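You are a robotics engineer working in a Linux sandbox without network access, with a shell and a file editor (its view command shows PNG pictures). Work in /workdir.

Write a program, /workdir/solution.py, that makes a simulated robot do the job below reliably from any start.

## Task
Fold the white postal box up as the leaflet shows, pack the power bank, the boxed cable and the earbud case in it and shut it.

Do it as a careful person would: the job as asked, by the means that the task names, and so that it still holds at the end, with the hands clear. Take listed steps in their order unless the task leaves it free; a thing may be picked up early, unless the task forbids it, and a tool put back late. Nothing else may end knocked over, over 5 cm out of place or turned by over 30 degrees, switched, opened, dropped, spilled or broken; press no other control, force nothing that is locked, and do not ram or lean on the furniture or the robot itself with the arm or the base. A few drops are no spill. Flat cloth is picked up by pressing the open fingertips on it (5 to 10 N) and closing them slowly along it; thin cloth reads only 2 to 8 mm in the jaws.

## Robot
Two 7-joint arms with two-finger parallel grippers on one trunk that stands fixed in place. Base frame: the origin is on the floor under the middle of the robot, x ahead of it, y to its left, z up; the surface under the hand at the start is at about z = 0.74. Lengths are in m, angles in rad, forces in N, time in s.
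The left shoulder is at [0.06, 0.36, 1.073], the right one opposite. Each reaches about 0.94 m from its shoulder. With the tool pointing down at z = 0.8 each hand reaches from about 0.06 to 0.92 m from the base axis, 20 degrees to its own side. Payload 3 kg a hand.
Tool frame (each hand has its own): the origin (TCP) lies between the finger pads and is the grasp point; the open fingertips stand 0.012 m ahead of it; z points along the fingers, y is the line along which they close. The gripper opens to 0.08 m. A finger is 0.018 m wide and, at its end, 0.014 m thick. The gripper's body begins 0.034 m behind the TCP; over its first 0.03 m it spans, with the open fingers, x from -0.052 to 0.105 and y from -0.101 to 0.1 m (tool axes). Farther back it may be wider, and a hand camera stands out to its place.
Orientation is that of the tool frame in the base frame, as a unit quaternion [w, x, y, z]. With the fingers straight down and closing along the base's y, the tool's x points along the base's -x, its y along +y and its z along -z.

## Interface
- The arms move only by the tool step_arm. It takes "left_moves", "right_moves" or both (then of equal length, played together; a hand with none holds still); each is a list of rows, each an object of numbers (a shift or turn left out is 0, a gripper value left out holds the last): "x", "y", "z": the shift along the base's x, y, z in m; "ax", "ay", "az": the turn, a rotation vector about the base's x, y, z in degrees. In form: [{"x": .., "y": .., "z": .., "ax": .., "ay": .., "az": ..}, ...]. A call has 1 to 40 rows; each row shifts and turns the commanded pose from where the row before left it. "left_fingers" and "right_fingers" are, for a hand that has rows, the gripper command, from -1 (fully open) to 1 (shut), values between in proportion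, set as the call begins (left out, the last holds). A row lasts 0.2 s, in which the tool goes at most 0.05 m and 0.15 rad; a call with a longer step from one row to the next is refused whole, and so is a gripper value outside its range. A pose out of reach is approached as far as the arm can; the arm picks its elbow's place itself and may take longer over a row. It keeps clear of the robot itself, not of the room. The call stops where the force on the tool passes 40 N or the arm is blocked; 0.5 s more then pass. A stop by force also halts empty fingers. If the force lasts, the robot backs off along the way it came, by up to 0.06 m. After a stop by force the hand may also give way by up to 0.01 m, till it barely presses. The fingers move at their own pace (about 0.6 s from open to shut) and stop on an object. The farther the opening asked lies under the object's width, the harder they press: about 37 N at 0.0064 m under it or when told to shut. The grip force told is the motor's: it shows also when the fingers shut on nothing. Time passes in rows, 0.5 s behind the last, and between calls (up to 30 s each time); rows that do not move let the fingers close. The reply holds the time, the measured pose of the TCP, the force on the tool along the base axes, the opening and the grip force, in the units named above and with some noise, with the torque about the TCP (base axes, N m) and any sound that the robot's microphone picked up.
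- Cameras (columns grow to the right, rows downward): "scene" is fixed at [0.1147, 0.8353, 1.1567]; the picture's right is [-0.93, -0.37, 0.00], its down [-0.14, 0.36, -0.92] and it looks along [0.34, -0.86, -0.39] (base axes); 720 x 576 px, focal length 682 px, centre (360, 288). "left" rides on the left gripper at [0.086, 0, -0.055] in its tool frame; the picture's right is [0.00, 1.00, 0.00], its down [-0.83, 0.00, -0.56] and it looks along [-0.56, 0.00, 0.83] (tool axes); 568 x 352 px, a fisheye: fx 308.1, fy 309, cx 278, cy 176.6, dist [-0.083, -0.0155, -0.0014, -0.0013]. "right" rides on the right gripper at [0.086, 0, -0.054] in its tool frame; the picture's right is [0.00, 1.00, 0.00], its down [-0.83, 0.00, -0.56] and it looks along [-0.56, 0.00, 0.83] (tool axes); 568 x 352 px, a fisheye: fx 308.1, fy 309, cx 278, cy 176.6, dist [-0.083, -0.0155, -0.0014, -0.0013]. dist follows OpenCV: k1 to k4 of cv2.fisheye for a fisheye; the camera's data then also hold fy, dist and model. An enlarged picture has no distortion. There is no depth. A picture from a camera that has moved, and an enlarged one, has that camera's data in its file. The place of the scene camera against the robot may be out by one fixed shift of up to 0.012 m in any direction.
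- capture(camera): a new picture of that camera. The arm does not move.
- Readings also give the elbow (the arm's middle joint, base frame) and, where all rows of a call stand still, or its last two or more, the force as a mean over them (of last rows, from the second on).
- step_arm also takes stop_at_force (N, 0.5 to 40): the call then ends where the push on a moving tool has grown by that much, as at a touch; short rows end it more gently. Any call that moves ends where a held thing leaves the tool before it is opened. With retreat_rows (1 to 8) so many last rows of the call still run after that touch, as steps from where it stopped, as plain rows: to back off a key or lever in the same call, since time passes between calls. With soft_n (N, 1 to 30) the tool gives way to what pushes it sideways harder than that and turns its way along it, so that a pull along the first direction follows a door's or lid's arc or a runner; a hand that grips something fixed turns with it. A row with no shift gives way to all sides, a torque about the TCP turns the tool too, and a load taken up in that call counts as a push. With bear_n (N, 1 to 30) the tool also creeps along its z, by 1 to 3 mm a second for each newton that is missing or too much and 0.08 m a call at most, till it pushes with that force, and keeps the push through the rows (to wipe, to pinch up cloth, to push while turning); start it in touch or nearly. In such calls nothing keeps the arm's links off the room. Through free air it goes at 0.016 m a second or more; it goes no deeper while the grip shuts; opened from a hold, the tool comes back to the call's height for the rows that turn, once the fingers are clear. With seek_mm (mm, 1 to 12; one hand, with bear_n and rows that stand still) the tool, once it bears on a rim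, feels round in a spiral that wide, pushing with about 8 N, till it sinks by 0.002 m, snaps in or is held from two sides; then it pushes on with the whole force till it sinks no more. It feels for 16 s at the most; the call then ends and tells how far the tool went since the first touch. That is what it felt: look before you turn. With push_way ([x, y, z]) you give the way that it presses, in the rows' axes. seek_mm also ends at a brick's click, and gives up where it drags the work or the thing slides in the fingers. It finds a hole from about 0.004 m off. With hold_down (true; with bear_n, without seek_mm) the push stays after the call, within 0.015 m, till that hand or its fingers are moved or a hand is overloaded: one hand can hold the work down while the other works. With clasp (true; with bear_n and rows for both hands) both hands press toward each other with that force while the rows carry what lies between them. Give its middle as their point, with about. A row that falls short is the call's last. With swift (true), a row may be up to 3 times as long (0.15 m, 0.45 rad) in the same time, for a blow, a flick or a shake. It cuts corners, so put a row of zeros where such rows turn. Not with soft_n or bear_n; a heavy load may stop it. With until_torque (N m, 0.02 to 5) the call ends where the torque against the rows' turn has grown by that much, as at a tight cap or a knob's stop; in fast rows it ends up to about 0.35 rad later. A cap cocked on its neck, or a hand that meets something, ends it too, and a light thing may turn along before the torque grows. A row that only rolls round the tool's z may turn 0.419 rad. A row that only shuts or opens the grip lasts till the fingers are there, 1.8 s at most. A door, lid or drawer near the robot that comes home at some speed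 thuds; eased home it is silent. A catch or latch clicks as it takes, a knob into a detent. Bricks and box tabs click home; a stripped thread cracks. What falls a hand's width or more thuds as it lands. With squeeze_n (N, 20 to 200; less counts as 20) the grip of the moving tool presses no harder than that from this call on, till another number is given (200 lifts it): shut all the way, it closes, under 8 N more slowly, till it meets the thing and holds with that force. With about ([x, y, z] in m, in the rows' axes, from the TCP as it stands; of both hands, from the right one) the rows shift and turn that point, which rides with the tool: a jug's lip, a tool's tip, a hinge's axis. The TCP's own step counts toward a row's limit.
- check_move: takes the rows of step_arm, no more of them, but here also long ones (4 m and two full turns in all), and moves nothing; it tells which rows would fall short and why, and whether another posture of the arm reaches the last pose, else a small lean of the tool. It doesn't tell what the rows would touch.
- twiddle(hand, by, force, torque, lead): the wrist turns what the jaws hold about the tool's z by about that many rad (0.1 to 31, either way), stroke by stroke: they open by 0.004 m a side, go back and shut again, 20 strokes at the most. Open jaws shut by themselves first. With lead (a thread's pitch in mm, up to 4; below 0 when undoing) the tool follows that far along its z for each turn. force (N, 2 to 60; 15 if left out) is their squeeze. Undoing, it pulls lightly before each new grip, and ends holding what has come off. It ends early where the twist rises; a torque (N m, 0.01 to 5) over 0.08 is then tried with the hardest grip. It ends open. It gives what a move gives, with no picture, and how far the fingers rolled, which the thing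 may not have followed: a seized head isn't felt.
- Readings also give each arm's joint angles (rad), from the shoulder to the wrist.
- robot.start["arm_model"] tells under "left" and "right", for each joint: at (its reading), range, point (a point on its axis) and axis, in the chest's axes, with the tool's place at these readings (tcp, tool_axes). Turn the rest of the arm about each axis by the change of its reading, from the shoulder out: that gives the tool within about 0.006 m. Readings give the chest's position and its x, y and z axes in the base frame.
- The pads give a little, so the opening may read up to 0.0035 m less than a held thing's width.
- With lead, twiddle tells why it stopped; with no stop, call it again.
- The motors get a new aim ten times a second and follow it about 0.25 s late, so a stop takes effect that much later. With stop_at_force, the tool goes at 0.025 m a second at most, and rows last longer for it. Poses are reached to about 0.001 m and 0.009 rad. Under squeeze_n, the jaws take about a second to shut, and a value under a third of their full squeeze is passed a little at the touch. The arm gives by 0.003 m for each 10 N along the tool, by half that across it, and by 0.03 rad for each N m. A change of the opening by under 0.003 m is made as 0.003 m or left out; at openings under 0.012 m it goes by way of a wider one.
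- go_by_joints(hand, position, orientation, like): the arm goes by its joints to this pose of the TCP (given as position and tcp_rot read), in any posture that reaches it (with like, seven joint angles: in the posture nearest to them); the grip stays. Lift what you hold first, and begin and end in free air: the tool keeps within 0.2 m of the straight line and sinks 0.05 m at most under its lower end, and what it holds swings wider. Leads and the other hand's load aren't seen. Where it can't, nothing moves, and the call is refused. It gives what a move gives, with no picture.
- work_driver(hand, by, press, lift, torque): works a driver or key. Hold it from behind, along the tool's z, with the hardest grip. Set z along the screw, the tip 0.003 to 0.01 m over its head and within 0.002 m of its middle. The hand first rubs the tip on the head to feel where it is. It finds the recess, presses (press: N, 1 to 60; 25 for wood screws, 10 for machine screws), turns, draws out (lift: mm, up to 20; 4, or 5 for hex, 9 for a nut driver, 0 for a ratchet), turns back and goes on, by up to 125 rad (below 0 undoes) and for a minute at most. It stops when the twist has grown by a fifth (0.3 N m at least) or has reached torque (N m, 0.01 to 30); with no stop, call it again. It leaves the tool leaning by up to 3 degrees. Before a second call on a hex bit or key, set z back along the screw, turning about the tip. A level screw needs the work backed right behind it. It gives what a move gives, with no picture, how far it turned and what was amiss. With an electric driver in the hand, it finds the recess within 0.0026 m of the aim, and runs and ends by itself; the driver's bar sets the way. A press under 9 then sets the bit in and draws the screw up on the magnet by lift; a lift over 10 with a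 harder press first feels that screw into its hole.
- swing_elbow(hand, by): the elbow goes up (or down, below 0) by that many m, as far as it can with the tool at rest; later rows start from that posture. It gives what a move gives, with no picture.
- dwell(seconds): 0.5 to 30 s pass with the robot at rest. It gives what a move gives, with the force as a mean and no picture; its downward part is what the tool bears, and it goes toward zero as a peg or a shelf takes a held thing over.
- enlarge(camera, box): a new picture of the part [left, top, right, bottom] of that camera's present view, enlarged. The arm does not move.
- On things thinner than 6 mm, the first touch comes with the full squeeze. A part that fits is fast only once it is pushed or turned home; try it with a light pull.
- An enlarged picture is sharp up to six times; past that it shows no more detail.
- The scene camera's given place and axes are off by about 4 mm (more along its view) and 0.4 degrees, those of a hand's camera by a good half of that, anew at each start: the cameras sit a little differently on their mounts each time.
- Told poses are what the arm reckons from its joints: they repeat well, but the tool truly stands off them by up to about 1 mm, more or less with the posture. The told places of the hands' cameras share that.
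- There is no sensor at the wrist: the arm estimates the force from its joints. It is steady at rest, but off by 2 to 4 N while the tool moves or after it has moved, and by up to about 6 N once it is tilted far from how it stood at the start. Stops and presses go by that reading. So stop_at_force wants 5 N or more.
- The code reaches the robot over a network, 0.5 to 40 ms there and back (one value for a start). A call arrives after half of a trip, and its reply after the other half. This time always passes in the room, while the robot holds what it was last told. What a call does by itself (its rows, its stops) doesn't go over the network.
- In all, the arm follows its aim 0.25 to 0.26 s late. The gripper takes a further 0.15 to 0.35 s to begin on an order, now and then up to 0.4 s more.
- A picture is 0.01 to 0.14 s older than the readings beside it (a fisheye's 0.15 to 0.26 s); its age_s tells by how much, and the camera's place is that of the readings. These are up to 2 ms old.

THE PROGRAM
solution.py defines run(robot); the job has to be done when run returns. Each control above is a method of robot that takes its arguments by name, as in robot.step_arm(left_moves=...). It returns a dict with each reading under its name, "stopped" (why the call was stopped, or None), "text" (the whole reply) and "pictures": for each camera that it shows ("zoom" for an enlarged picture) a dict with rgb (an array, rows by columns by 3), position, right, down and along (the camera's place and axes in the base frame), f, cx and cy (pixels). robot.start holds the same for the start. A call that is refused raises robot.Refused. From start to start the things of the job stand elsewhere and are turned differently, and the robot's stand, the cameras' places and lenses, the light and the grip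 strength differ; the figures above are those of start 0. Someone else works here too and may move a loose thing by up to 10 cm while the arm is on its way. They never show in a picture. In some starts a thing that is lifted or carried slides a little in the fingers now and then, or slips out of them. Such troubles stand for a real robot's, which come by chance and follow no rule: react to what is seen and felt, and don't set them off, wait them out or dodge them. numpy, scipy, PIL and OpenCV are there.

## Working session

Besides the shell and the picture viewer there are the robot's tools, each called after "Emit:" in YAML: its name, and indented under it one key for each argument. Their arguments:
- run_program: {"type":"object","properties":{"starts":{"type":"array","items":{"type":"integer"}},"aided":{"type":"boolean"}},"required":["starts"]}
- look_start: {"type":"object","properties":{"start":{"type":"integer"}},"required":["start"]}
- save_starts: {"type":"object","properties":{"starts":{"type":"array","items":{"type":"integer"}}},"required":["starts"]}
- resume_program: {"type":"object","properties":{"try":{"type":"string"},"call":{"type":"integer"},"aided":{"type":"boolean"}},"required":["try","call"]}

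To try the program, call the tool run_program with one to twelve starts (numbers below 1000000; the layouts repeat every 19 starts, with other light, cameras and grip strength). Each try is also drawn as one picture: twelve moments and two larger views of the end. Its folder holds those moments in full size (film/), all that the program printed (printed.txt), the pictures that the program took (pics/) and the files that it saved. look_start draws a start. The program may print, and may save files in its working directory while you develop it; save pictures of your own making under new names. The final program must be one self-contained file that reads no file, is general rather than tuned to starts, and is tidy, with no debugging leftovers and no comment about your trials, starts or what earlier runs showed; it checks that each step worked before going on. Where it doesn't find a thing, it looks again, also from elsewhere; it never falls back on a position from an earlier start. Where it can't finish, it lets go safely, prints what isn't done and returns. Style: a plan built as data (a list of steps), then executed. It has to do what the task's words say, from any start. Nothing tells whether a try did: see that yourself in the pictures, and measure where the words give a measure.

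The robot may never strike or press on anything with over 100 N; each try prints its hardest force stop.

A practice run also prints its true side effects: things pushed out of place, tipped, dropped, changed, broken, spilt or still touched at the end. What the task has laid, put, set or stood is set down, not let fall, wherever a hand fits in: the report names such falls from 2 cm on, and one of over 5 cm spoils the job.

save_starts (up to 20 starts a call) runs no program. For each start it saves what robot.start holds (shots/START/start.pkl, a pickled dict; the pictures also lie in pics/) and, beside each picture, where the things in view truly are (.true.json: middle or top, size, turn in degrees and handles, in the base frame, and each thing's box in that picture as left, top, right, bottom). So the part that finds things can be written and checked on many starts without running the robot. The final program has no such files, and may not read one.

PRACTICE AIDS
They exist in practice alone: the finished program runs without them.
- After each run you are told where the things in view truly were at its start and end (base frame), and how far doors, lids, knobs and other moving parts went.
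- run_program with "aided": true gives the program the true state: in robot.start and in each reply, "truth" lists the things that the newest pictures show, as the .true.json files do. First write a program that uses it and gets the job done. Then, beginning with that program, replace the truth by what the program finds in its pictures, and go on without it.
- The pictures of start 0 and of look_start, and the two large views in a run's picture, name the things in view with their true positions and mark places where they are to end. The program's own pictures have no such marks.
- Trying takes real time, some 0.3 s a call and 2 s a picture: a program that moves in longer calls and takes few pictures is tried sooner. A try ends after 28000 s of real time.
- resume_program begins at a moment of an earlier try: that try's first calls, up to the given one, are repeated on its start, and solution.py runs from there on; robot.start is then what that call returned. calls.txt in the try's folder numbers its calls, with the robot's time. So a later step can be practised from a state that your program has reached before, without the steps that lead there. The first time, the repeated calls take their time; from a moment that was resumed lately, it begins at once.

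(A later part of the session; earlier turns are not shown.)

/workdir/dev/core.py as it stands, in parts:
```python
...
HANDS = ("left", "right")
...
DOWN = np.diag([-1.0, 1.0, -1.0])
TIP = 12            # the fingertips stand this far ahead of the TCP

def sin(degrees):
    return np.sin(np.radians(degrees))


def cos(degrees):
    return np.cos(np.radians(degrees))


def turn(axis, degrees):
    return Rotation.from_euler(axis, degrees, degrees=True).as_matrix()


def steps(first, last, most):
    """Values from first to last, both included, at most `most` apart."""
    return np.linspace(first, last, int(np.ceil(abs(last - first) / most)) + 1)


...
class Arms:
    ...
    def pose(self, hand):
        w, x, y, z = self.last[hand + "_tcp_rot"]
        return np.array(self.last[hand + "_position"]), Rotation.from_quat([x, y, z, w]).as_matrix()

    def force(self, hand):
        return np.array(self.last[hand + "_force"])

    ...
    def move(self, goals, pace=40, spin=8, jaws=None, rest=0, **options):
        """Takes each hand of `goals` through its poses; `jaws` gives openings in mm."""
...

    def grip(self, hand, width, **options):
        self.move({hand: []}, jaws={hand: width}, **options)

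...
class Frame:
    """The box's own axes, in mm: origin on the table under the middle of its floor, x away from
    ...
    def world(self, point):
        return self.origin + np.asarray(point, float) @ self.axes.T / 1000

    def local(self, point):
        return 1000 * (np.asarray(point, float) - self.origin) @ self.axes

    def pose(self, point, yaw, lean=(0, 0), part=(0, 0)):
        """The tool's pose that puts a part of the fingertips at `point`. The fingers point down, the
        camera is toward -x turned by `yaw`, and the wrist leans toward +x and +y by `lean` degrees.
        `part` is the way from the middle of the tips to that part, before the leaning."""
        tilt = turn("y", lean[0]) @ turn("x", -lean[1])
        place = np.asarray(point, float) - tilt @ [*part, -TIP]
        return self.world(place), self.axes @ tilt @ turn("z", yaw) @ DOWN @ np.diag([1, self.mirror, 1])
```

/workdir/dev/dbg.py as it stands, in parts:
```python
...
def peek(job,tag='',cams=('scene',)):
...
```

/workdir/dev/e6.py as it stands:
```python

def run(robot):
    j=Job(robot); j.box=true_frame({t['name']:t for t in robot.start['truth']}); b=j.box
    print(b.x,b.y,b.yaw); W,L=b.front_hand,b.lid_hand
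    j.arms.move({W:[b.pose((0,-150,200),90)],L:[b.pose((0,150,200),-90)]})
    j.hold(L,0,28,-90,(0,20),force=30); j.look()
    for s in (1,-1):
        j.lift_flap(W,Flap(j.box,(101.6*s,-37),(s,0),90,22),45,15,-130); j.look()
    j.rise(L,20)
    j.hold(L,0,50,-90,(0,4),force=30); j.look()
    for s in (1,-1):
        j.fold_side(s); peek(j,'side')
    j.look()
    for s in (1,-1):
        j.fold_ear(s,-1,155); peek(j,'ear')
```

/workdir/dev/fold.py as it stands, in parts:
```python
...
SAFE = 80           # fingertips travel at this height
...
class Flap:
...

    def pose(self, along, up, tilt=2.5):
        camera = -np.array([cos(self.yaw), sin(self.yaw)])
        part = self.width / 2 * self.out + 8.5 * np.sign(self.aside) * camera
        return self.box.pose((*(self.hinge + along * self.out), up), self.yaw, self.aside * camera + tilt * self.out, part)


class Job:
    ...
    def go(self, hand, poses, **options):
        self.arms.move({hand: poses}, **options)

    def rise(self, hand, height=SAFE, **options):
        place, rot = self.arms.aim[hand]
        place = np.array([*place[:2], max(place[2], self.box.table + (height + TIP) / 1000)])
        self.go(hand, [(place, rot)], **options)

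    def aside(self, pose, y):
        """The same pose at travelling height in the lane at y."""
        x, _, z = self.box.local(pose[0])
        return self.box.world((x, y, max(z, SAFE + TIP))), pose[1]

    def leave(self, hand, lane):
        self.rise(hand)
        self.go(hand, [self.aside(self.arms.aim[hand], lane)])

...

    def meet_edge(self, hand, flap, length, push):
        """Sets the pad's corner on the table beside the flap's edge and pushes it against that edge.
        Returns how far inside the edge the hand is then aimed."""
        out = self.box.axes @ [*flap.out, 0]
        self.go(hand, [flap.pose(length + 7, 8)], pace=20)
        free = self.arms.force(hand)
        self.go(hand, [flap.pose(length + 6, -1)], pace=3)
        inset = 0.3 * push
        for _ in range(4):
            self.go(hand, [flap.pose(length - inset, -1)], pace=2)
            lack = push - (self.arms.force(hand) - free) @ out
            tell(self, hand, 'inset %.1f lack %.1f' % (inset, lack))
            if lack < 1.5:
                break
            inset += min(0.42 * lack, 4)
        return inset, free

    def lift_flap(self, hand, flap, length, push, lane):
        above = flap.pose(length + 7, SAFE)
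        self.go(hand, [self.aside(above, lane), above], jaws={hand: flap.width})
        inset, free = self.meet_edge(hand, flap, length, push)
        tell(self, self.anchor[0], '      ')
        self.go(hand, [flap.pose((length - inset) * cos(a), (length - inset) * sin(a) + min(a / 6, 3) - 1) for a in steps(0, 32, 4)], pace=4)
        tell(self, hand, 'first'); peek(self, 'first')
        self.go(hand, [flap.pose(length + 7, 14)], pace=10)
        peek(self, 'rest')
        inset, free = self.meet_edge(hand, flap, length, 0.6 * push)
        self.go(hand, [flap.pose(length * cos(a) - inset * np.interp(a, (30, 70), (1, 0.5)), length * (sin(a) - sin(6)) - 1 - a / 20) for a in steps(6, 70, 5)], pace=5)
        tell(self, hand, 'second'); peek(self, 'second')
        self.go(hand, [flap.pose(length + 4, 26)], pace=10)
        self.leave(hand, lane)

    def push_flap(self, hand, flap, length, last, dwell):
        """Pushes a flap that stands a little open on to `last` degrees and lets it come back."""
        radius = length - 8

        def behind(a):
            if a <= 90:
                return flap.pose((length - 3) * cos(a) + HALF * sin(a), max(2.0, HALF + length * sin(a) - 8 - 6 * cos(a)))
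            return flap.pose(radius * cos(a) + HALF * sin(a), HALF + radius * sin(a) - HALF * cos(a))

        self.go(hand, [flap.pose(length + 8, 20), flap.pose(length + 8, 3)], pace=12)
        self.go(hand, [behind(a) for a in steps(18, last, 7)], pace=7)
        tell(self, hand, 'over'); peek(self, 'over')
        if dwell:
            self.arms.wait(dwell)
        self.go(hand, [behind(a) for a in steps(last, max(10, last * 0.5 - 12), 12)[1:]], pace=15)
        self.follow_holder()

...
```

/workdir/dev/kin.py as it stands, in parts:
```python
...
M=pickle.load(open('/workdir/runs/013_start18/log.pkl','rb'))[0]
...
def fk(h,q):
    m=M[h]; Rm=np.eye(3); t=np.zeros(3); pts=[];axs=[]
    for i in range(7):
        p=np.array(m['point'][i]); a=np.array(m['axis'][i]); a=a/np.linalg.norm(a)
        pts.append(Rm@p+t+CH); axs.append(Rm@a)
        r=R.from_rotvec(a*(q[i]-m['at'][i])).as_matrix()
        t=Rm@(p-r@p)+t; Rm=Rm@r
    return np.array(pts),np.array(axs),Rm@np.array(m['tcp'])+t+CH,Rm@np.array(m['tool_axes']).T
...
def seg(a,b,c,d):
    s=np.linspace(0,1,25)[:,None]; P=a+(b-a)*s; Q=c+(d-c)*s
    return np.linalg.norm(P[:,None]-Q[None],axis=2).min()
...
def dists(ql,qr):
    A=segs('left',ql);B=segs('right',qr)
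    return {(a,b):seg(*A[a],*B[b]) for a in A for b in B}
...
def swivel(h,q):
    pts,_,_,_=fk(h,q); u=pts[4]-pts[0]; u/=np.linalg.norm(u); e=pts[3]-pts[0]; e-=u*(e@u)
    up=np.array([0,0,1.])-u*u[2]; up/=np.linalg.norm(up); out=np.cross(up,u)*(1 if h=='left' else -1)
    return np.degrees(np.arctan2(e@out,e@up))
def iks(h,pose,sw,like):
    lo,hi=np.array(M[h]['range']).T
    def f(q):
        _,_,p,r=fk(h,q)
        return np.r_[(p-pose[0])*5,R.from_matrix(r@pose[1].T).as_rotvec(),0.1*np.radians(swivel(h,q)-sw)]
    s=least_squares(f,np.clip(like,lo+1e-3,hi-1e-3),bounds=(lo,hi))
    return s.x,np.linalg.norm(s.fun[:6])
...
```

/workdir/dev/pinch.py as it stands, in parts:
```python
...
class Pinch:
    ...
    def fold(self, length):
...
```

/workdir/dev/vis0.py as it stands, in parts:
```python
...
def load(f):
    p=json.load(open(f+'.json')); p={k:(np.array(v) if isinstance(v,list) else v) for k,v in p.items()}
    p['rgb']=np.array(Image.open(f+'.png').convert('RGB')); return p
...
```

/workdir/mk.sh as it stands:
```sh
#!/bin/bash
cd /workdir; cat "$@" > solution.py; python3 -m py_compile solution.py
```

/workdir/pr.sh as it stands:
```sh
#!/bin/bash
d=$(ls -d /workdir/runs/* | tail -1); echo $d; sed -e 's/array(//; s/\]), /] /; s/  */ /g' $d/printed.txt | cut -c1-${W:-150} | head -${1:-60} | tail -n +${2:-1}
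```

```bash
cd /workdir && python3 - <<'EOF'
import sys,pickle; sys.path.insert(0,'dev')
from kin import *
np.set_printoptions(precision=3,suppress=True,linewidth=200)
for tag,why,pl,pr,ql,qr in pickle.load(open('runs/040_start5/guard.pkl','rb'))[:5]:
    d=dists(ql,qr); k=sorted(d,key=d.get)[:4]
    print(tag[:12],[(a+'-'+b,int(1000*d[a,b])) for a,b in k]); print(np.array(ql),np.array(qr))
    if 'row' in tag: print(fk('left',ql)[0]);print(fk('right',qr)[0])
EOF
grep -n "" runs/041_start5/calls.txt | tail -3
```

```text
start [('hand-hand', 103), ('l7-hand', 131), ('hand-l7', 133), ('w6-w6', 151)]
[ 0.169  0.546  0.494  2.421  0.932  0.044 -1.892] [ 0.965  0.768 -0.351  1.89   1.164  0.607 -1.881]
y-23 row 7 ( [('hand-hand', 105), ('l7-hand', 128), ('hand-l7', 140), ('w6-w6', 150)]
[ 0.169  0.546  0.492  2.421  0.93   0.044 -1.89 ] [ 0.991  0.73  -0.375  1.915  1.173  0.59  -1.894]
[[0.06  0.36  1.073]
 [0.06  0.36  1.073]
 [0.222 0.332 1.343]
 [0.276 0.283 1.305]
 [0.366 0.117 0.961]
 [0.366 0.117 0.961]
 [0.45  0.11  0.851]]
[[ 0.06  -0.36   1.073]
 [ 0.06  -0.36   1.073]
 [ 0.176 -0.184  1.309]
 [ 0.232 -0.152  1.257]
 [ 0.48  -0.034  0.977]
 [ 0.48  -0.034  0.977]
 [ 0.563 -0.016  0.867]]
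y-23 free [('hand-hand', 103), ('l7-hand', 119), ('hand-l7', 133), ('l7-l7', 139)]
[ 0.171  0.548  0.476  2.407  0.923  0.066 -1.873] [ 0.108  0.623  0.578  2.4   -0.066 -0.019 -1.026]
y-28 free [('hand-hand', 110), ('l7-hand', 127), ('hand-l7', 140), ('l7-l7', 143)]
[ 0.164  0.55   0.492  2.416  0.93   0.04  -1.883] [-0.04   0.7    0.628  2.307 -0.433  0.087 -0.745]
y-28 free [('hand-hand', 108), ('l7-hand', 124), ('hand-l7', 137), ('l7-l7', 141)]
[ 0.164  0.55   0.494  2.416  0.93   0.04  -1.883] [ 0.012  0.66   0.607  2.367 -0.333  0.038 -0.794]
19:19 25.3 s step_arm
20:20 26.9 s step_arm
21:21 29.6 s step_arm
```

View /workdir/runs/041_start5/film.png

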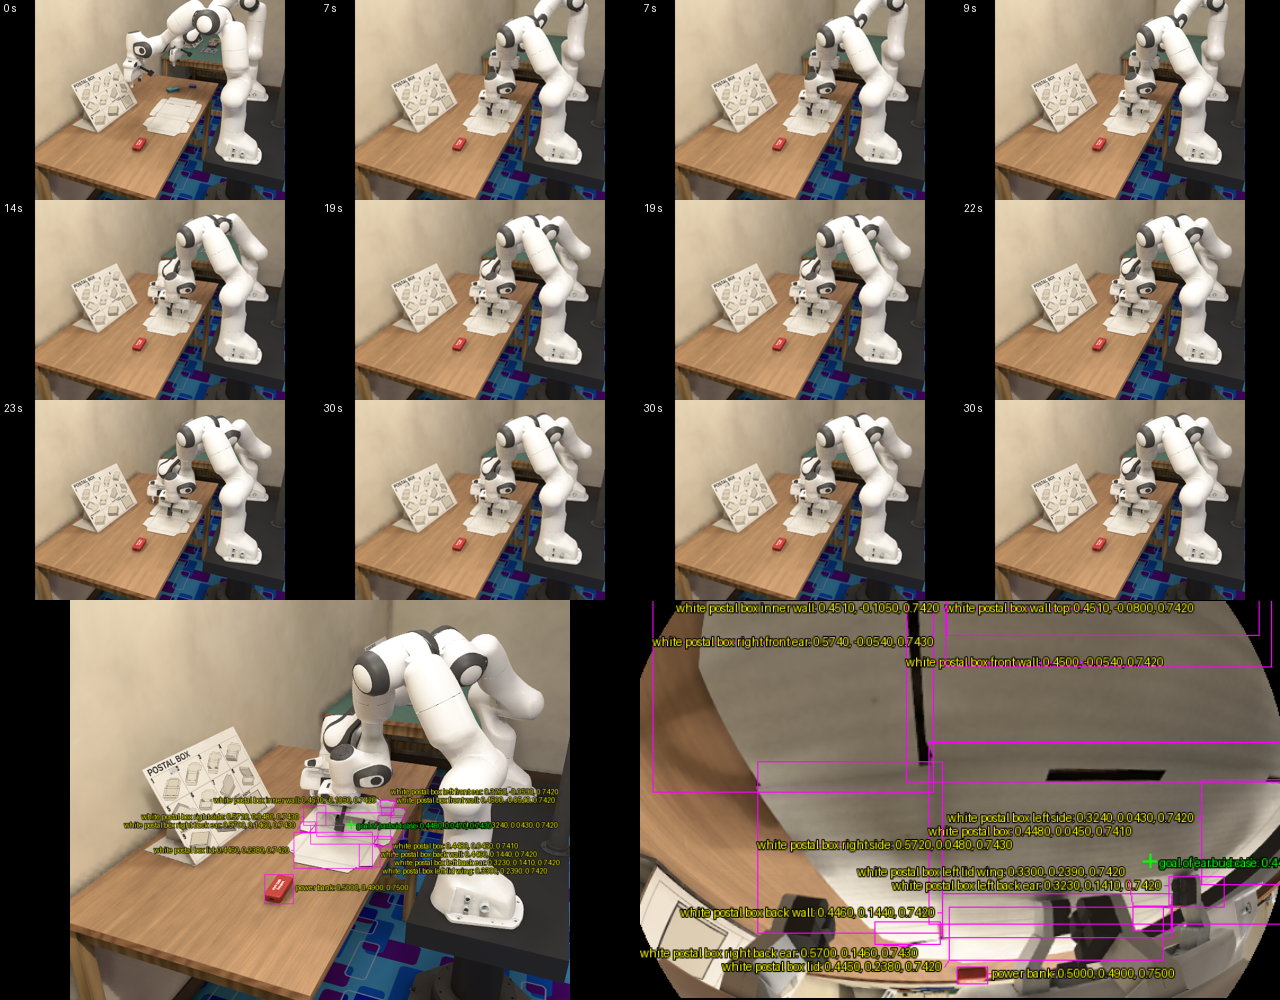

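```bash
cd /workdir && cat > dev/kin2.py <<'EOF'
import sys,pickle; sys.path.insert(0,'/workdir/dev')
from kin import *
def caps(h,q,s=1,pil=45):
    pts,axs,p,r=fk(h,q); z=r[:,2]; w=pts[4]
    f=axs[4]*np.sign(axs[4]@(w-pts[3])); a6=axs[5]*s
    top=p-0.2104*z; d=r[:,0]*np.cos(np.radians(pil))+r[:,1]*np.sin(np.radians(pil))
    return dict(el=(pts[3]-0.06*axs[3],pts[3]+0.06*axs[3],60),f0=(w-0.31*f,w-0.21*f,60),f1=(w-0.2*f+0.08*a6,w-0.06*f+0.08*a6,25),
      w6=(w-0.01*a6,w+0.07*a6,50),l7=(top-0.06*z,top+0.08*z,40),pil=(top+0.082*z+0.055*d,top+0.082*z+0.065*d,30),br=(w,top,45))
def gaps(ql,qr,sl=1,sr=1,pil=45):
    A=caps('left',ql,sl,pil);B=caps('right',qr,sr,pil)
    return {(a,b):1000*seg(*A[a][:2],*B[b][:2])-A[a][2]-B[b][2] for a in A for b in B}
if __name__=='__main__':
    ev=[(why=='guard' or 'row' in tag,tag,ql,qr) for f in ('039','040') for tag,why,pl,pr,ql,qr in pickle.load(open('/workdir/runs/%s_start5/guard.pkl'%f,'rb'))]
    log=pickle.load(open('/workdir/runs/013_start18/log.pkl','rb'))[1]
    ev+=[(True,'013',l['q']['left'],l['q']['right']) for l in log if any('reach' in e for e in l['extra'])]
    for sl in (1,-1):
      for sr in (1,-1):
        for pil in (45,135,-45,-135):
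            g=[min(gaps(ql,qr,sl,sr,pil).values()) for e,t,ql,qr in ev]
            a=np.array([x for x,e in zip(g,ev) if e[0]]); b=np.array([x for x,e in zip(g,ev) if not e[0]])
            print(sl,sr,pil,np.round(a).astype(int),'free min',np.round(np.sort(b)[:4]))
EOF
python3 dev/kin2.py
```

```text
1 1 45 [ 16  63  12  57  51  18  62  64  82 109 106  43  31  75  48  90  42  34
  52  51  44  70  50  81  80  69  35  99  39  57  36  44] free min [15. 26. 39. 43.]
1 1 135 [  4  38   8  12  41   8  11  43  52  83 108   9  22  34  -3  75  21 -19
  29   1  44  44  31  66  64  28   1  52 -11  42  23   3] free min [-40. -12.  -4.   6.]
1 1 -45 [ 16  63  12  83  51  24  62  64  58  80 105  43  31  83  48  40  42  34
  75  51  44  70  50  97  71  99  35 122  39  36  36  44] free min [15. 26. 39. 43.]
1 1 -135 [  5  36  12  52  49  14  16  36  11  42 108  43  -3  33  48  45  17  34
  42  23  44  22 -13  44 -11  99  29 122  13  82 -12  13] free min [-38.   5.  13.  15.]
1 -1 45 [ 16  63  68  57  84  18  62  64  82 109 106  76  31  75  48  90  42  34
  52  51  53  70  50  81  80  69  35  99  39  57  36  44] free min [47. 54. 64. 69.]
1 -1 135 [  4  38  22  12  41   8  11  43  52  83 108   9  22  34  -3  75  21 -19
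  29   1  76  44  31  66  64  28   1  52 -11  42  23   3] free min [-40. -12.  -4.   6.]
1 -1 -45 [ 16  63  68  83 103  59  62  64  58  80 105  76  31  83  48  40  42  34
  87  51  73  70  50  97  71  99  35 122  39  36  36  44] free min [48. 50. 64. 68.]
1 -1 -135 [  5  36  68  53  71  54  16  36  11  42 108  74  -3  33  48  45  17  34
  72  23  48  22 -13  44 -11  99  29 122  13  82 -12  13] free min [-38.   5.  13.  27.]
-1 1 45 [ 16  63  12  48  51  18  43  64  82 109  82  14  30  27  43  63  42  34
  52  16  44  24  31  61  25  69  35  80  39   3  19  44] free min [15. 17. 22. 24.]
-1 1 135 [  4  38   8  12  41   8  11  42  52  73  91   9  -8  34  -3  22  14 -19
  29 -20  44  -5 -11  66  17  28   1  52 -11  42 -10   3] free min [-40. -12.  -4.   6.]
-1 1 -45 [ 16  63  12  48  51  24  56  64  58  80  91  14  30  38  43  40  42  34
  53  16  44  24  31  80  25  99  35 122  39  36  19  44] free min [15. 17. 24. 26.]
-1 1 -135 [  5  36  12  48  49  14  16  36  11  42  91  14  -3  33  43  45  17  34
  42  16  44   9 -13  44 -11  99  29 122  13  49 -12  13] free min [-38.   5.   8.  13.]
-1 -1 45 [ 16  63  68  57  84  18  43  64  82 109  82  23  31  27  48  63  42  34
  52  16  53  24  31  61  25  69  35  80  39   3  19  44] free min [22. 27. 28. 36.]
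-1 -1 135 [  4  38  22  12  41   8  11  42  52  73 108   9  -8  34  -3  22  14 -19
  29 -20  76  -5 -11  66  17  28   1  52 -11  42 -10   3] free min [-40. -12.  -4.   6.]
-1 -1 -45 [ 16  63  68  83  91  59  56  64  58  80 105  23  31  57  48  40  42  34
  87  16  73  24  31  97  25  99  35 122  39  36  19  44] free min [27. 28. 36. 36.]
-1 -1 -135 [  5  36  68  53  71  54  16  36  11  42 108  23  -3  33  48  45  17  34
  72  16  48   9 -13  44 -11  99  29 122  13  49 -12  13] free min [-38.   5.   8.  13.]
```

View /workdir/pics/lay.png

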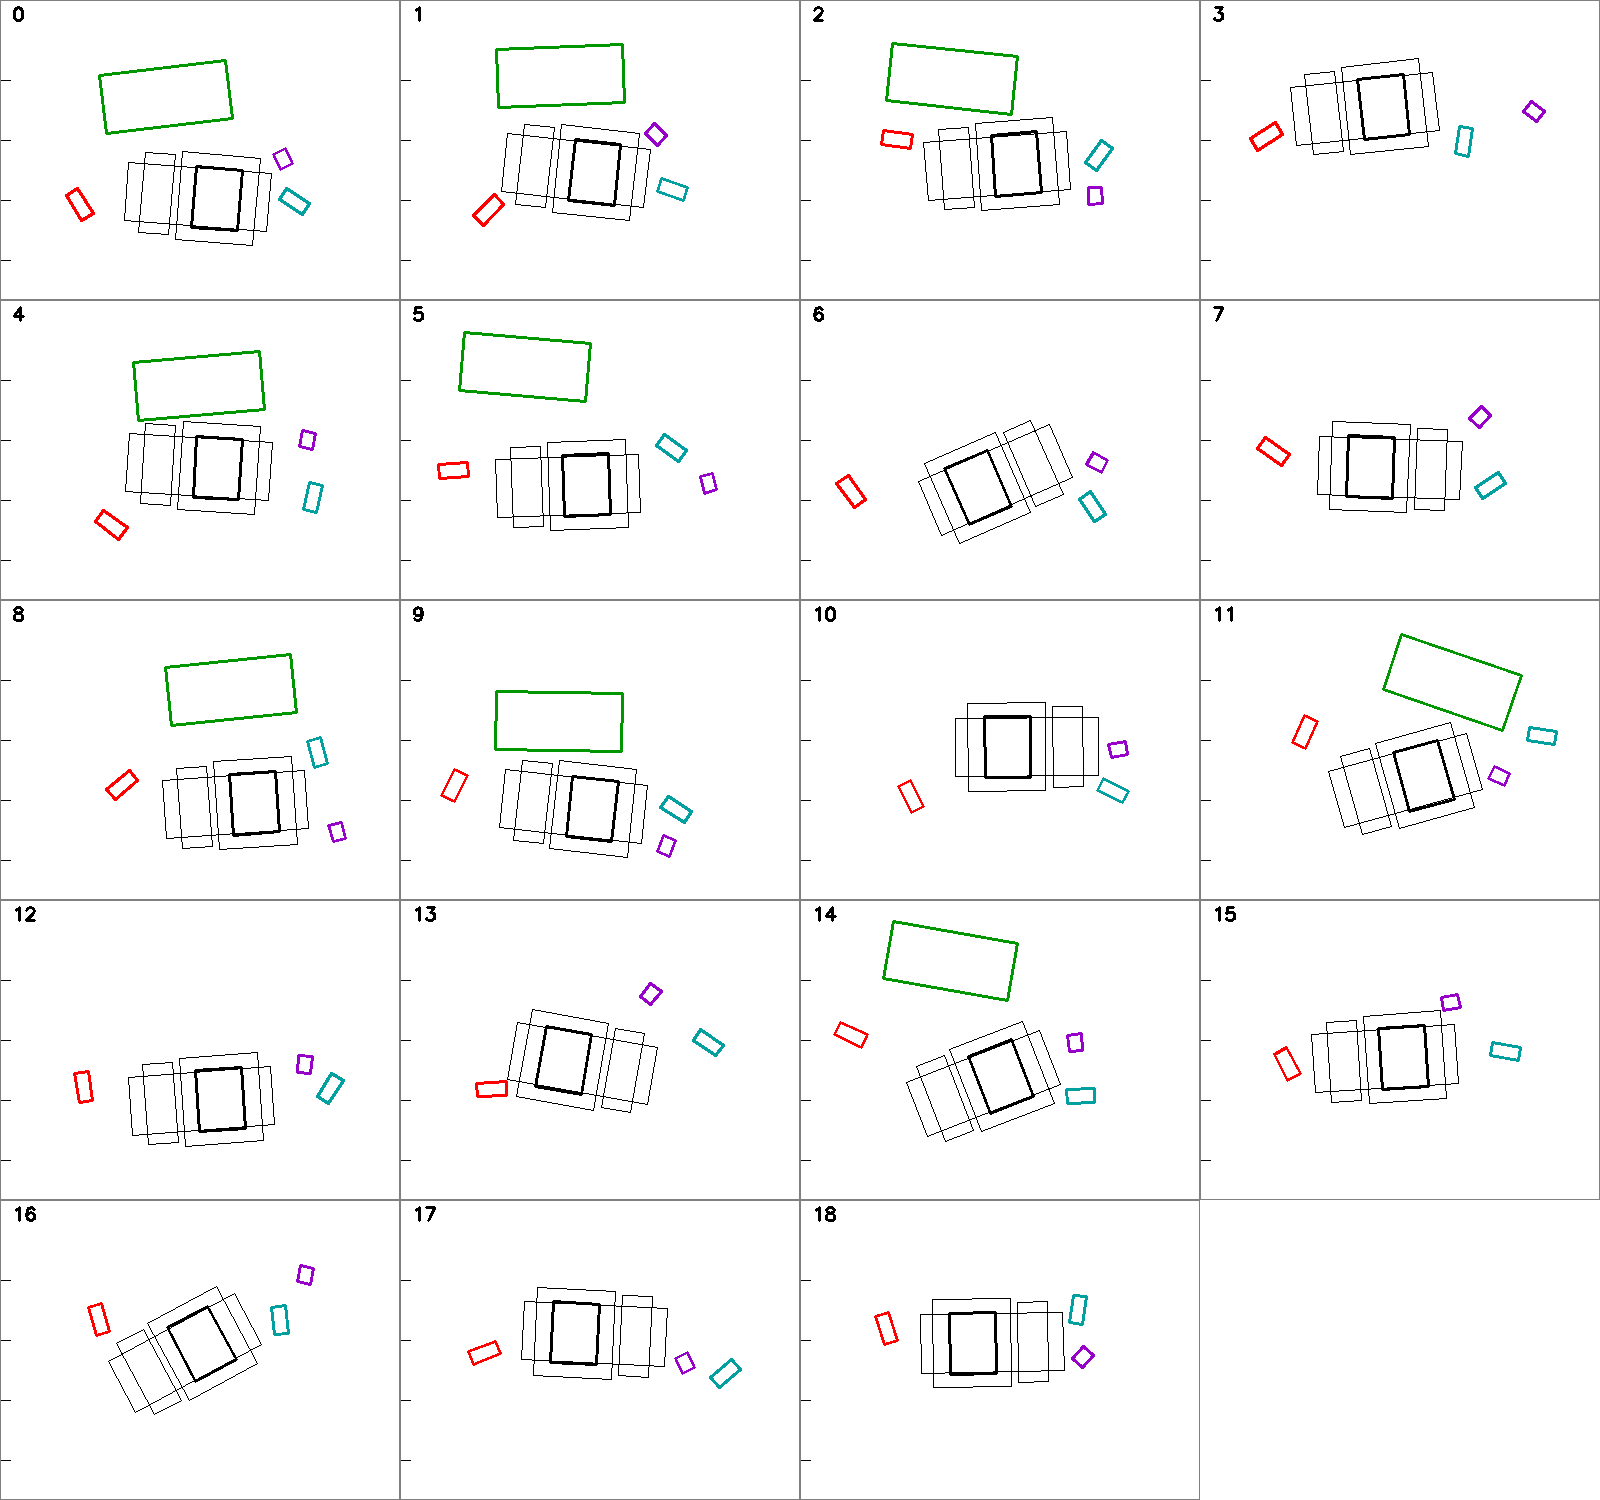

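```bash
cd /workdir && cat > dev/post.py <<'EOF'
import sys; sys.path.insert(0,'/workdir/dev')
from kin2 import *
exec(open('/workdir/dev/core.py').read())
np.set_printoptions(precision=2,suppress=True,linewidth=200)
def clear(ql,qr):
    g={}
    for sl in (1,-1):
        for sr in (1,-1):
            for k,v in gaps(ql,qr,sl,sr).items():
                if 'pil' not in k: g[k]=min(g.get(k,999),v)
    k=min(g,key=g.get); return '%4.0f %s-%s'%(g[k],*k)
if __name__=='__main__':
  for bx in (0.42,0.5,0.62):
    b=Frame(bx,-0.03,0)
    for sw in (0,20,40,60):
        ql,e=iks('left',b.pose((0,28,6),-90,(0,20)),sw,[0,.5,-.3,2.2,0,.5,1]); out=[]
        qr=[0,.5,.3,2.2,0,.5,-1]
        for x in (105,70,-105):
            qr,e2=iks('right',b.pose((x,-30,20),90,(0,-22)),sw,qr); out.append(clear(ql,qr)+' e%.2f'%e2)
            if x==105: q1=qr
        print(bx,sw,'e%.2f'%e,out,ql,q1)
  print(np.array(M['left']['range']).T)
EOF
python3 dev/post.py; python3 - <<'EOF'
import sys; sys.path.insert(0,'/workdir/dev')
from kin import *
for tag,why,pl,pr,ql,qr in pickle.load(open('/workdir/runs/040_start5/guard.pkl','rb'))[:5]+pickle.load(open('/workdir/runs/039_start5/guard.pkl','rb'))[::4]: print(tag[:12],round(swivel('left',ql)),round(swivel('right',qr)))
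EOF
```

```text
0.42 0 e0.00 ['  47 br-w6 e0.00', '  36 br-w6 e0.00', '  38 w6-w6 e0.00'] [ 0.13  0.63  0.5   2.44 -0.29 -0.05 -0.77] [ 0.58  0.55 -0.    2.19  1.08  0.36 -2.  ]
0.42 20 e0.00 ['  78 br-w6 e0.00', '  77 br-w6 e0.00', '  67 br-w6 e0.00'] [ 0.01  0.69  0.53  2.37 -0.84  0.01 -0.32] [-0.08  0.65  0.57  2.29  0.15  0.14 -1.35]
0.42 40 e0.00 [' 112 l7-l7 e0.00', '  95 l7-l7 e0.00', ' 112 l7-l7 e0.00'] [-0.36  0.93  0.85  2.29 -1.44  0.31  0.05] [-0.52  0.94  0.86  2.2  -1.01  0.33 -0.51]
0.42 60 e0.00 [' 112 l7-l7 e0.00', '  95 l7-l7 e0.00', ' 112 l7-l7 e0.00'] [-0.58  1.21  1.06  2.28 -1.64  0.6   0.07] [-0.72  1.22  1.08  2.16 -1.37  0.61 -0.34]
0.5 0 e0.00 ['  15 w6-w6 e0.00', ' -13 w6-w6 e0.00', ' -34 w6-w6 e0.00'] [ 0.72  0.61  0.    2.14  1.05  0.3  -1.85] [ 0.48  0.67 -0.    1.96  0.84  0.46 -1.85]
0.5 20 e0.00 ['  78 br-w6 e0.00', '  81 br-w6 e0.00', '  23 w6-w6 e0.00'] [ 0.06  0.72  0.52  2.23 -0.17  0.11 -0.96] [-0.06  0.76  0.51  2.02  0.09  0.31 -1.34]
0.5 40 e0.00 [' 112 l7-l7 e0.00', '  95 l7-l7 e0.00', ' 112 l7-l7 e0.00'] [-0.34  0.98  0.83  2.13 -1.13  0.35 -0.29] [-0.43  1.    0.83  1.97 -0.76  0.43 -0.77]
0.5 60 e0.00 [' 112 l7-l7 e0.00', '  95 l7-l7 e0.00', ' 112 l7-l7 e0.00'] [-0.55  1.25  1.06  2.1  -1.45  0.63 -0.17] [-0.63  1.27  1.07  1.93 -1.19  0.66 -0.55]
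0.62 0 e0.00 ['  30 w6-w6 e0.00', '   3 w6-w6 e0.00', ' -11 w6-w6 e0.00'] [ 0.55  0.79  0.    1.79  0.7   0.47 -1.64] [ 0.37  0.93 -0.    1.49  0.59  0.67 -1.66]
0.62 20 e0.00 ['  77 br-w6 e0.00', '  63 w6-w6 e0.00', '  73 w6-w6 e0.00'] [ 0.09  0.86  0.45  1.84 -0.04  0.36 -1.15] [ 0.03  0.98  0.42  1.51  0.05  0.59 -1.36]
0.62 40 e0.00 [' 103 l7-w6 e0.00', '  95 l7-l7 e0.00', ' 112 l7-l7 e0.00'] [-0.24  1.07  0.79  1.79 -0.76  0.49 -0.7 ] [-0.25  1.15  0.76  1.49 -0.51  0.65 -1.05]
0.62 60 e0.00 [' 112 l7-l7 e0.00', '  95 l7-l7 e0.00', ' 112 l7-l7 e0.00'] [-0.43  1.32  1.05  1.74 -1.18  0.71 -0.51] [-0.42  1.36  1.05  1.45 -0.95  0.81 -0.86]
[[-2.86 -1.73 -2.86  0.1  -2.86 -0.58 -3.65]
 [ 2.86  1.73  2.86  3.04  2.86  3.12  2.08]]
start 15 -14
y-23 row 7 ( 15 -14
y-23 free 14 20
y-28 free 15 23
y-28 free 15 22
y90 x0 l0 8 2
y90 x-100 l- 8 16
y0 x0 l-25 8 -8
y90 x0 l-22 24 36
y90 x150 l0 23 50
y0 x-60 l0 23 20
y90 x150 l-2 -4 55
y0 x0 l0 -3 8
```

```bash
cd /workdir && python3 - <<'EOF'
import sys; sys.path.insert(0,'/workdir/dev')
from post import *
b=Frame(0.45,0,0)
for h,y,yaw in (('left',220,-90),('right',-220,90)):
    print(h,iks(h,b.pose((0,y,200),yaw),45,[-.4,1,.8,2,-.8,.4,-.5]))
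EOF
python3 - <<'EOF'
s=open('/workdir/dev/core.py').read()
s=s.replace('''    def grip(self''','''    def spread(self, hand):
        """Takes the hand to its waiting place with the elbow out, which leaves room for the other wrist."""
        side = 1 if hand == "left" else -1
        x, y, z, w = Rotation.from_matrix(turn("z", -90 * side) @ DOWN).as_quat()
        self.last = self.robot.go_by_joints(hand=hand, position=[0.45, 0.22 * side, 0.952], orientation=[w, x, y, z], like=ELBOW_OUT[hand])
        self.aim[hand] = self.pose(hand)

    def grip(self''')
s=s.replace('''TIP = 12 ''','''ELBOW_OUT = {"left": [-0.8, 0.85, 1.0, 2.3, -0.8, 0.7, -0.8], "right": [-0.8, 0.85, 1.0, 2.3, -0.8, 0.7, -0.8]}
TIP = 12 ''')
open('/workdir/dev/core.py','w').write(s)
s=open('/workdir/dev/dbg.py').read()
s+='''def swiv(job):
    o=[]
    for h in HANDS:
        sg=1 if h=='left' else -1; sh=np.array([.06,.36*sg,1.073]); p,r=job.arms.pose(h); u=p-0.21*r[:,2]-sh; u/=np.linalg.norm(u)
        e=np.array(job.arms.last[h+'_elbow'])-sh; up=np.array([0,0,1.])-u*u[2]; up/=np.linalg.norm(up)
        o.append(round(float(np.degrees(np.arctan2(e@np.cross(up,u)*sg,e@up)))))
    return o
def pad(job,hand,flap,tag=''):
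    a=job.arms; p0,r0=flap.pose(0,0); c=r0.T@(flap.box.world((*flap.hinge,0))-p0)
    def at(p):
        q=flap.box.local(p[0]+p[1]@c); return np.array([(q[:2]-flap.hinge)@flap.out,q[2]])
    f=a.force(hand)@flap.box.axes; z=a.pose(hand)[1][:,2]@flap.box.axes
    print('   ',tag,'pad',at(a.pose(hand)),'cmd',at(a.aim[hand]),'tilt %.1f'%-np.degrees(np.arcsin(z[:2]@flap.out)),'F',np.array([f[:2]@flap.out,f[2]]),swiv(job))
'''
open('/workdir/dev/dbg.py','w').write(s)
s=open('/workdir/dev/fold.py').read()
a=s.index('    def meet_edge('); b=s.index('    def push_flap(')
new='''    def meet_edge(self, hand, flap, length, push):
        """Sets the pad's corner on the table beside the flap's edge and pushes it against that edge.
        Returns how far inside the edge the hand is then aimed."""
        out = self.box.axes @ [*flap.out, 0]
        self.go(hand, [flap.pose(length + 6, 8)], pace=20)
        free = self.arms.force(hand)
        self.go(hand, [flap.pose(length + 5, -0.5)], pace=3)
        pad(self, hand, flap, 'down')
        inset = 0.4 * push
        for _ in range(4):
            self.go(hand, [flap.pose(length - inset, -0.5)], pace=2)
            lack = push - (self.arms.force(hand) - free) @ out
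            pad(self, hand, flap, 'lack %.1f' % lack)
            if lack < 2:
                break
            inset += min(0.55 * lack, 4)
        return inset, free

    def lift_flap(self, hand, flap, length, push, lane):
        above = flap.pose(length + 7, SAFE)
        self.go(hand, [self.aside(above, lane), above], jaws={hand: flap.width})
        for _ in range(2):
            inset, free = self.meet_edge(hand, flap, length, push)
            radius = length - 0.4 * push
            for last in (15, 30, 45, 60):
                self.go(hand, [flap.pose(radius * cos(a) - min(a / 4, 4) * sin(a) + 0.4 * push - inset, radius * sin(a) + min(a / 4, 4) * cos(a) - 0.5) for a in steps(last - 15, last, 5)[1:]], pace=5)
                pad(self, hand, flap, 'a %d' % last)
            peek(self, 'up')
            self.go(hand, [flap.pose(length + 6, 26)], pace=10)
            peek(self, 'rest')
        self.leave(hand, lane)

'''
s=s[:a]+new+s[b:]
s=s.replace("def pose(self, along, up, tilt=2.5)","def pose(self, along, up, tilt=3.5)")
open('/workdir/dev/fold.py','w').write(s)
s=open('/workdir/dev/e6.py').read()
s=s.replace("    j.arms.move({W:[b.pose((0,-150,200),90)],L:[b.pose((0,150,200),-90)]})\n","    j.arms.spread('right'); j.arms.spread('left'); print(swiv(j))\n").replace("(101.6*s,-37)","(101.6*s,-32)")
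s=s[:s.index("    j.rise(L,20)")]
open('/workdir/dev/e12.py','w').write(s)
EOF
```

```text
left (array([-1.48,  0.79,  1.81,  2.58, -0.92,  1.04, -0.56]), np.float64(1.848126354452858e-12))
right (array([-1.48,  0.79,  1.81,  2.58, -0.92,  1.04, -0.56]), np.float64(2.026810479979923e-12))
```

```bash
cd /workdir && python3 - <<'EOF'
import sys; sys.path.insert(0,'/workdir/dev')
from post import *
b=Frame(0.45,0,0)
for sw in (30,40):
  print(iks('left',b.pose((0,160,200),-90),sw,[-.4,1,.8,2,-.8,.4,-.5]))
EOF
sed -i 's/^ELBOW_OUT = .*/ELBOW_OUT = [-1.0, 0.65, 1.35, 2.5, -0.85, 0.85, -0.6]/; s/like=ELBOW_OUT\[hand\]/like=ELBOW_OUT/; s/0.22 \* side, 0.952/0.16 * side, 0.952/' dev/core.py; ./mk.sh dev/core.py dev/dbg.py dev/fold.py dev/e12.py
```

```text
(array([-1.35,  0.52,  1.81,  2.53, -0.69,  0.87, -0.6 ]), np.float64(4.311189681263673e-14))
(array([-1.28,  0.69,  1.76,  2.51, -0.85,  0.98, -0.48]), np.float64(2.6629478038963026e-12))
```

Emit:
run_program:
  starts: [5]
  aided: true

```text
start 5: the program ran to its end; ended at 70 s after 62 calls; force stops 0; side effects: post box is still touched; picture: runs/042_start5/film.png
truly, at the start (base frame, m): white postal box middle [0.451, 0.046, 0.741], turned 2.0 degrees; power bank middle [0.5, 0.49, 0.75], turned 94.0 degrees; white postal box inside top [0.451, 0.047, 0.743], turned 2.0 degrees; boxed cable middle [0.575, -0.237, 0.75], turned 54.0 degrees; earbud case middle [0.457, -0.36, 0.75], turned -166.0 degrees; white postal box right lid wing middle [0.558, 0.246, 0.741], turned to 0.0 degrees (shut 90.0, open 0.0); box leaflet middle [0.844, 0.251, 0.873], turned -95.0 degrees; white postal box inner wall middle [0.457, -0.105, 0.741], turned to 0.0 degrees (shut 90.0, open 0.0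); white postal box right back ear middle [0.572, 0.149, 0.741], turned to 0.0 degrees (shut 90.0, open 0.0); white postal box wall top middle [0.456, -0.079, 0.741], turned to -0.0 degrees (shut 90.0, open 0.0); white postal box right front ear middle [0.579, -0.052, 0.741], turned to -0.0 degrees (shut 90.0, open 0.0); white postal box front wall middle [0.455, -0.054, 0.741], turned to -0.0 degrees (shut 90.0, open 0.0); white postal box lid middle [0.444, 0.239, 0.741], turned to 0.0 degrees (shut 90.0, open 0.0); white postal box lid flap middle [0.441, 0.328, 0.741], turned to 0.0 degrees (shut 90.0, open 0.0); white postal box back wall middle [0.448, 0.145, 0.741], turned to -0.0 degrees (shut 90.0, open 0.0); white postal box right side middle [0.575, 0.05, 0.741], turned to 0.0 degrees (shut 90.0, open 0.0)
truly, at the end (base frame, m): white postal box middle [0.453, 0.046, 0.741], turned 2.0 degrees; power bank middle [0.5, 0.49, 0.75], turned 94.0 degrees; white postal box inside top [0.453, 0.048, 0.743], turned 2.0 degrees; boxed cable middle [0.575, -0.237, 0.75], turned 54.0 degrees; earbud case middle [0.457, -0.36, 0.75], turned -166.0 degrees; white postal box back wall middle [0.449, 0.146, 0.742], turned to 0.0 degrees (shut 90.0, open 0.0); white postal box left front ear middle [0.337, -0.06, 0.755], turned to 0.0 degrees (shut 90.0, open 0.0); white postal box right side middle [0.572, 0.051, 0.756], turned to 38.3 degrees (shut 90.0, open 0.0); white postal box left side middle [0.333, 0.042, 0.755], turned to 36.4 degrees (shut 90.0, open 0.0); white postal box front wall middle [0.456, -0.053, 0.742], turned to 0.0 degrees (shut 90.0, open 0.0); white postal box right back ear middle [0.568, 0.149, 0.755], turned to 0.0 degrees (shut 90.0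, open 0.0); white postal box left back ear middle [0.33, 0.141, 0.755], turned to 0.1 degrees (shut 90.0, open 0.0); white postal box wall top middle [0.457, -0.079, 0.742], turned to -0.0 degrees (shut 90.0, open 0.0); white postal box inner wall middle [0.458, -0.104, 0.742], turned to -0.0 degrees (shut 90.0, open 0.0); white postal box lid middle [0.446, 0.24, 0.742], turned to -0.0 degrees (shut 90.0, open 0.0); white postal box right front ear middle [0.576, -0.051, 0.755], turned to 0.0 degrees (shut 90.0, open 0.0)
truly, parts that move: white postal box right lid wing turns from 90 (shut) to 0 (open) degrees: 0 at the start, 0 to 0 on the way, 0 at the end; white postal box inner wall turns from 90 (shut) to 0 (open) degrees: 0 at the start, 0 to 0 on the way, -0 at the end; white postal box right back ear turns from 90 (shut) to 0 (open) degrees: 0 at the start, 0 to 0 on the way, 0 at the end; white postal box wall top turns from 90 (shut) to 0 (open) degrees: -0 at the start, -0 to -0 on the way, -0 at the end; white postal box right front ear turns from 90 (shut) to 0 (open) degrees: -0 at the start, -0 to -0 on the way, 0 at the end; white postal box front wall turns from 90 (shut) to 0 (open) degrees: -0 at the start, -0 to -0 on the way, 0 at the end; white postal box lid turns from 90 (shut) to 0 (open) degrees: 0 at the start, 0 to 0 on the way, -0 at the end; white postal box lid flap turns from 90 (shut) to 0 (open) degrees: 0 at the start, 0 to 0 on the way, 0 at the end
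 F [11.   8.1] [36, 49]
  ## up t=25 (array([-3.3,  0.7,  1. ]), 1.0, 0) rside=61
  ## rest t=26 (array([-3.3,  0.7,  1. ]), 1.0, 0) rside=27
    down pad [50.1  0.8] cmd [50.  -0.5] tilt 2.9 F [-0.   2.6] [36, 51]
    lack 12.4 pad [40.5  1. ] cmd [39.  -0.5] tilt 2.7 F [3.6 2.1] [36, 51]
    lack 12.5 pad [36.1  1. ] cmd [35.  -0.5] tilt 2.7 F [3.4 0.9] [36, 51]
    lack 5.9 pad [35.4  2.5] cmd [31.  -0.5] tilt 2.6 F [10.   3.6] [36, 51]
    lack 2.5 pad [34.3  4. ] cmd [27.8 -0.5] tilt 2.3 F [13.4  7.2] [36, 51]
    a 15 pad [26.5 14.1] cmd [24.1 13.2] tilt 2.9 F [5.6 1.6] [36, 50]
    a 30 pad [20.7 22.1] cmd [19.2 22.5] tilt 3.0 F [ 3.7 -1.3] [36, 50]
    a 45 pad [13.8 29.1] cmd [12.2 29.9] tilt 3.0 F [ 4.2 -3.7] [36, 49]
    a 60 pad [ 4.5 34.5] cmd [ 3.4 35.3] tilt 3.1 F [ 3.5 -1.9] [36, 49]
  ## up t=38 (array([-3.4, -0.3,  1. ]), 1.0, 0) rside=80
  ## rest t=39 (array([-3.4, -0.3,  1. ]), 1.0, 0) rside=38
  ## look t=41 (array([-3.4, -0.3,  1. ]), 1.0, 0) rside=38
    down pad [49.9  1.1] cmd [50.  -0.5] tilt 3.1 F [-0.8  4.2] [36, 8]
    lack 5.5 pad [44.4  1.2] cmd [39.  -0.5] tilt 2.6 F [8.5 3.5] [36, 10]
    lack -0.6 pad [42.8  1. ] cmd [36.  -0.5] tilt 2.3 F [14.6  5.7] [36, 10]
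    a 15 pad [38.8 10.9] cmd [33.7 13.2] tilt 2.8 F [11.5 -0.5] [36, 11]
    a 30 pad [35.2 21. ] cmd [28.7 22.5] tilt 2.6 F [12.  -1.5] [36, 14]
    a 45 pad [28.8 30.4] cmd [21.7 29.9] tilt 2.5 F [12.1  5.5] [36, 17]
    a 60 pad [21.1 37.3] cmd [13.  35.3] tilt 2.2 F [13.3 12.4] [36, 21]
  ## up t=54 (array([4.6, 0.5, 1. ]), 2.0, 0) lside=54 rside=38
  ## rest t=55 (array([4.6, 0.5, 1. ]), 2.0, 0) lside=24 rside=38
    down pad [50.2  1.1] cmd [50.  -0.5] tilt 3.3 F [-0.5  3.2] [36, 8]
    lack 11.0 pad [40.5  1.2] cmd [39.  -0.5] tilt 2.9 F [3.6 2.4] [36, 9]
    lack 11.1 pad [36.   1.1] cmd [35.  -0.5] tilt 3.0 F [3.5 3.3] [36, 10]
    lack 5.4 pad [35.6  1.2] cmd [31.  -0.5] tilt 2.8 F [9.2 3. ] [36, 10]
    lack -0.7 pad [35.5  1.1] cmd [28.  -0.5] tilt 2.6 F [15.3  4.5] [36, 11]
    a 15 pad [27.7 13.3] cmd [25.7 13.2] tilt 3.2 F [ 6.9 -1.4] [36, 12]
    a 30 pad [21.6 21.9] cmd [20.8 22.5] tilt 3.5 F [ 2.  -3.1] [36, 14]
    a 45 pad [14.4 29.8] cmd [13.8 29.9] tilt 3.4 F [ 2.6 -1.9] [36, 17]
    a 60 pad [ 6.  34.8] cmd [ 5.1 35.3] tilt 3.5 F [ 3.3 -1.8] [36, 20]
  ## up t=67 (array([4.6, 0.5, 1. ]), 2.0, 0) lside=77 rside=38
  ## rest t=68 (array([4.6, 0.5, 1. ]), 2.0, 0) lside=36 rside=38
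  ## look t=70 (array([4.6, 0.5, 1. ]), 2.0, 0) rside=38 lside=36
```

```bash
cd /workdir && ./pr.sh 22
```

```text
/workdir/runs/042_start5
0.451077624807255 0.045550736176194484 2.0141324223966377
[33, 33]
 hold l [ 0.2 28.1 5.9] err [ 0.7 -1.5 9.8] F [-1.7 0.9 28.9] o=79.9
 ## look t=12 ([-0.1, -0.5, 1. ] 2.0, 0) 
 down pad [50.9 1.3] cmd [50. -0.5] tilt 2.7 F [1. 3.] [36, 52]
 lack 5.9 pad [43.6 1.1] cmd [39. -0.5] tilt 2.5 F [9.1 0.4] [36, 52]
 lack 1.2 pad [41.7 1.5] cmd [35.8 -0.5] tilt 2.3 F [13.9 -0.3] [36, 51]
 a 15 pad [39.2 13.9] cmd [33.5 13.2] tilt 2.5 F [14.2 -2.3] [36, 51]
 a 30 pad [34.6 24.5] cmd [28.5 22.5] tilt 2.2 F [11.6 1.2] [36, 50]
 a 45 pad [27.4 33.8] cmd [21.5 29.9] tilt 2.1 F [12.4 3.7] [36, 49]
 a 60 pad [18.4 40. ] cmd [12.8 35.3] tilt 1.9 F [11. 8.1] [36, 49]
 ## up t=25 ([-3.3, 0.7, 1. ] 1.0, 0) rside=61
 ## rest t=26 ([-3.3, 0.7, 1. ] 1.0, 0) rside=27
 down pad [50.1 0.8] cmd [50. -0.5] tilt 2.9 F [-0. 2.6] [36, 51]
 lack 12.4 pad [40.5 1. ] cmd [39. -0.5] tilt 2.7 F [3.6 2.1] [36, 51]
 lack 12.5 pad [36.1 1. ] cmd [35. -0.5] tilt 2.7 F [3.4 0.9] [36, 51]
 lack 5.9 pad [35.4 2.5] cmd [31. -0.5] tilt 2.6 F [10. 3.6] [36, 51]
 lack 2.5 pad [34.3 4. ] cmd [27.8 -0.5] tilt 2.3 F [13.4 7.2] [36, 51]
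 a 15 pad [26.5 14.1] cmd [24.1 13.2] tilt 2.9 F [5.6 1.6] [36, 50]
 a 30 pad [20.7 22.1] cmd [19.2 22.5] tilt 3.0 F [ 3.7 -1.3] [36, 50]
 a 45 pad [13.8 29.1] cmd [12.2 29.9] tilt 3.0 F [ 4.2 -3.7] [36, 49]
 a 60 pad [ 4.5 34.5] cmd [ 3.4 35.3] tilt 3.1 F [ 3.5 -1.9] [36, 49]
```

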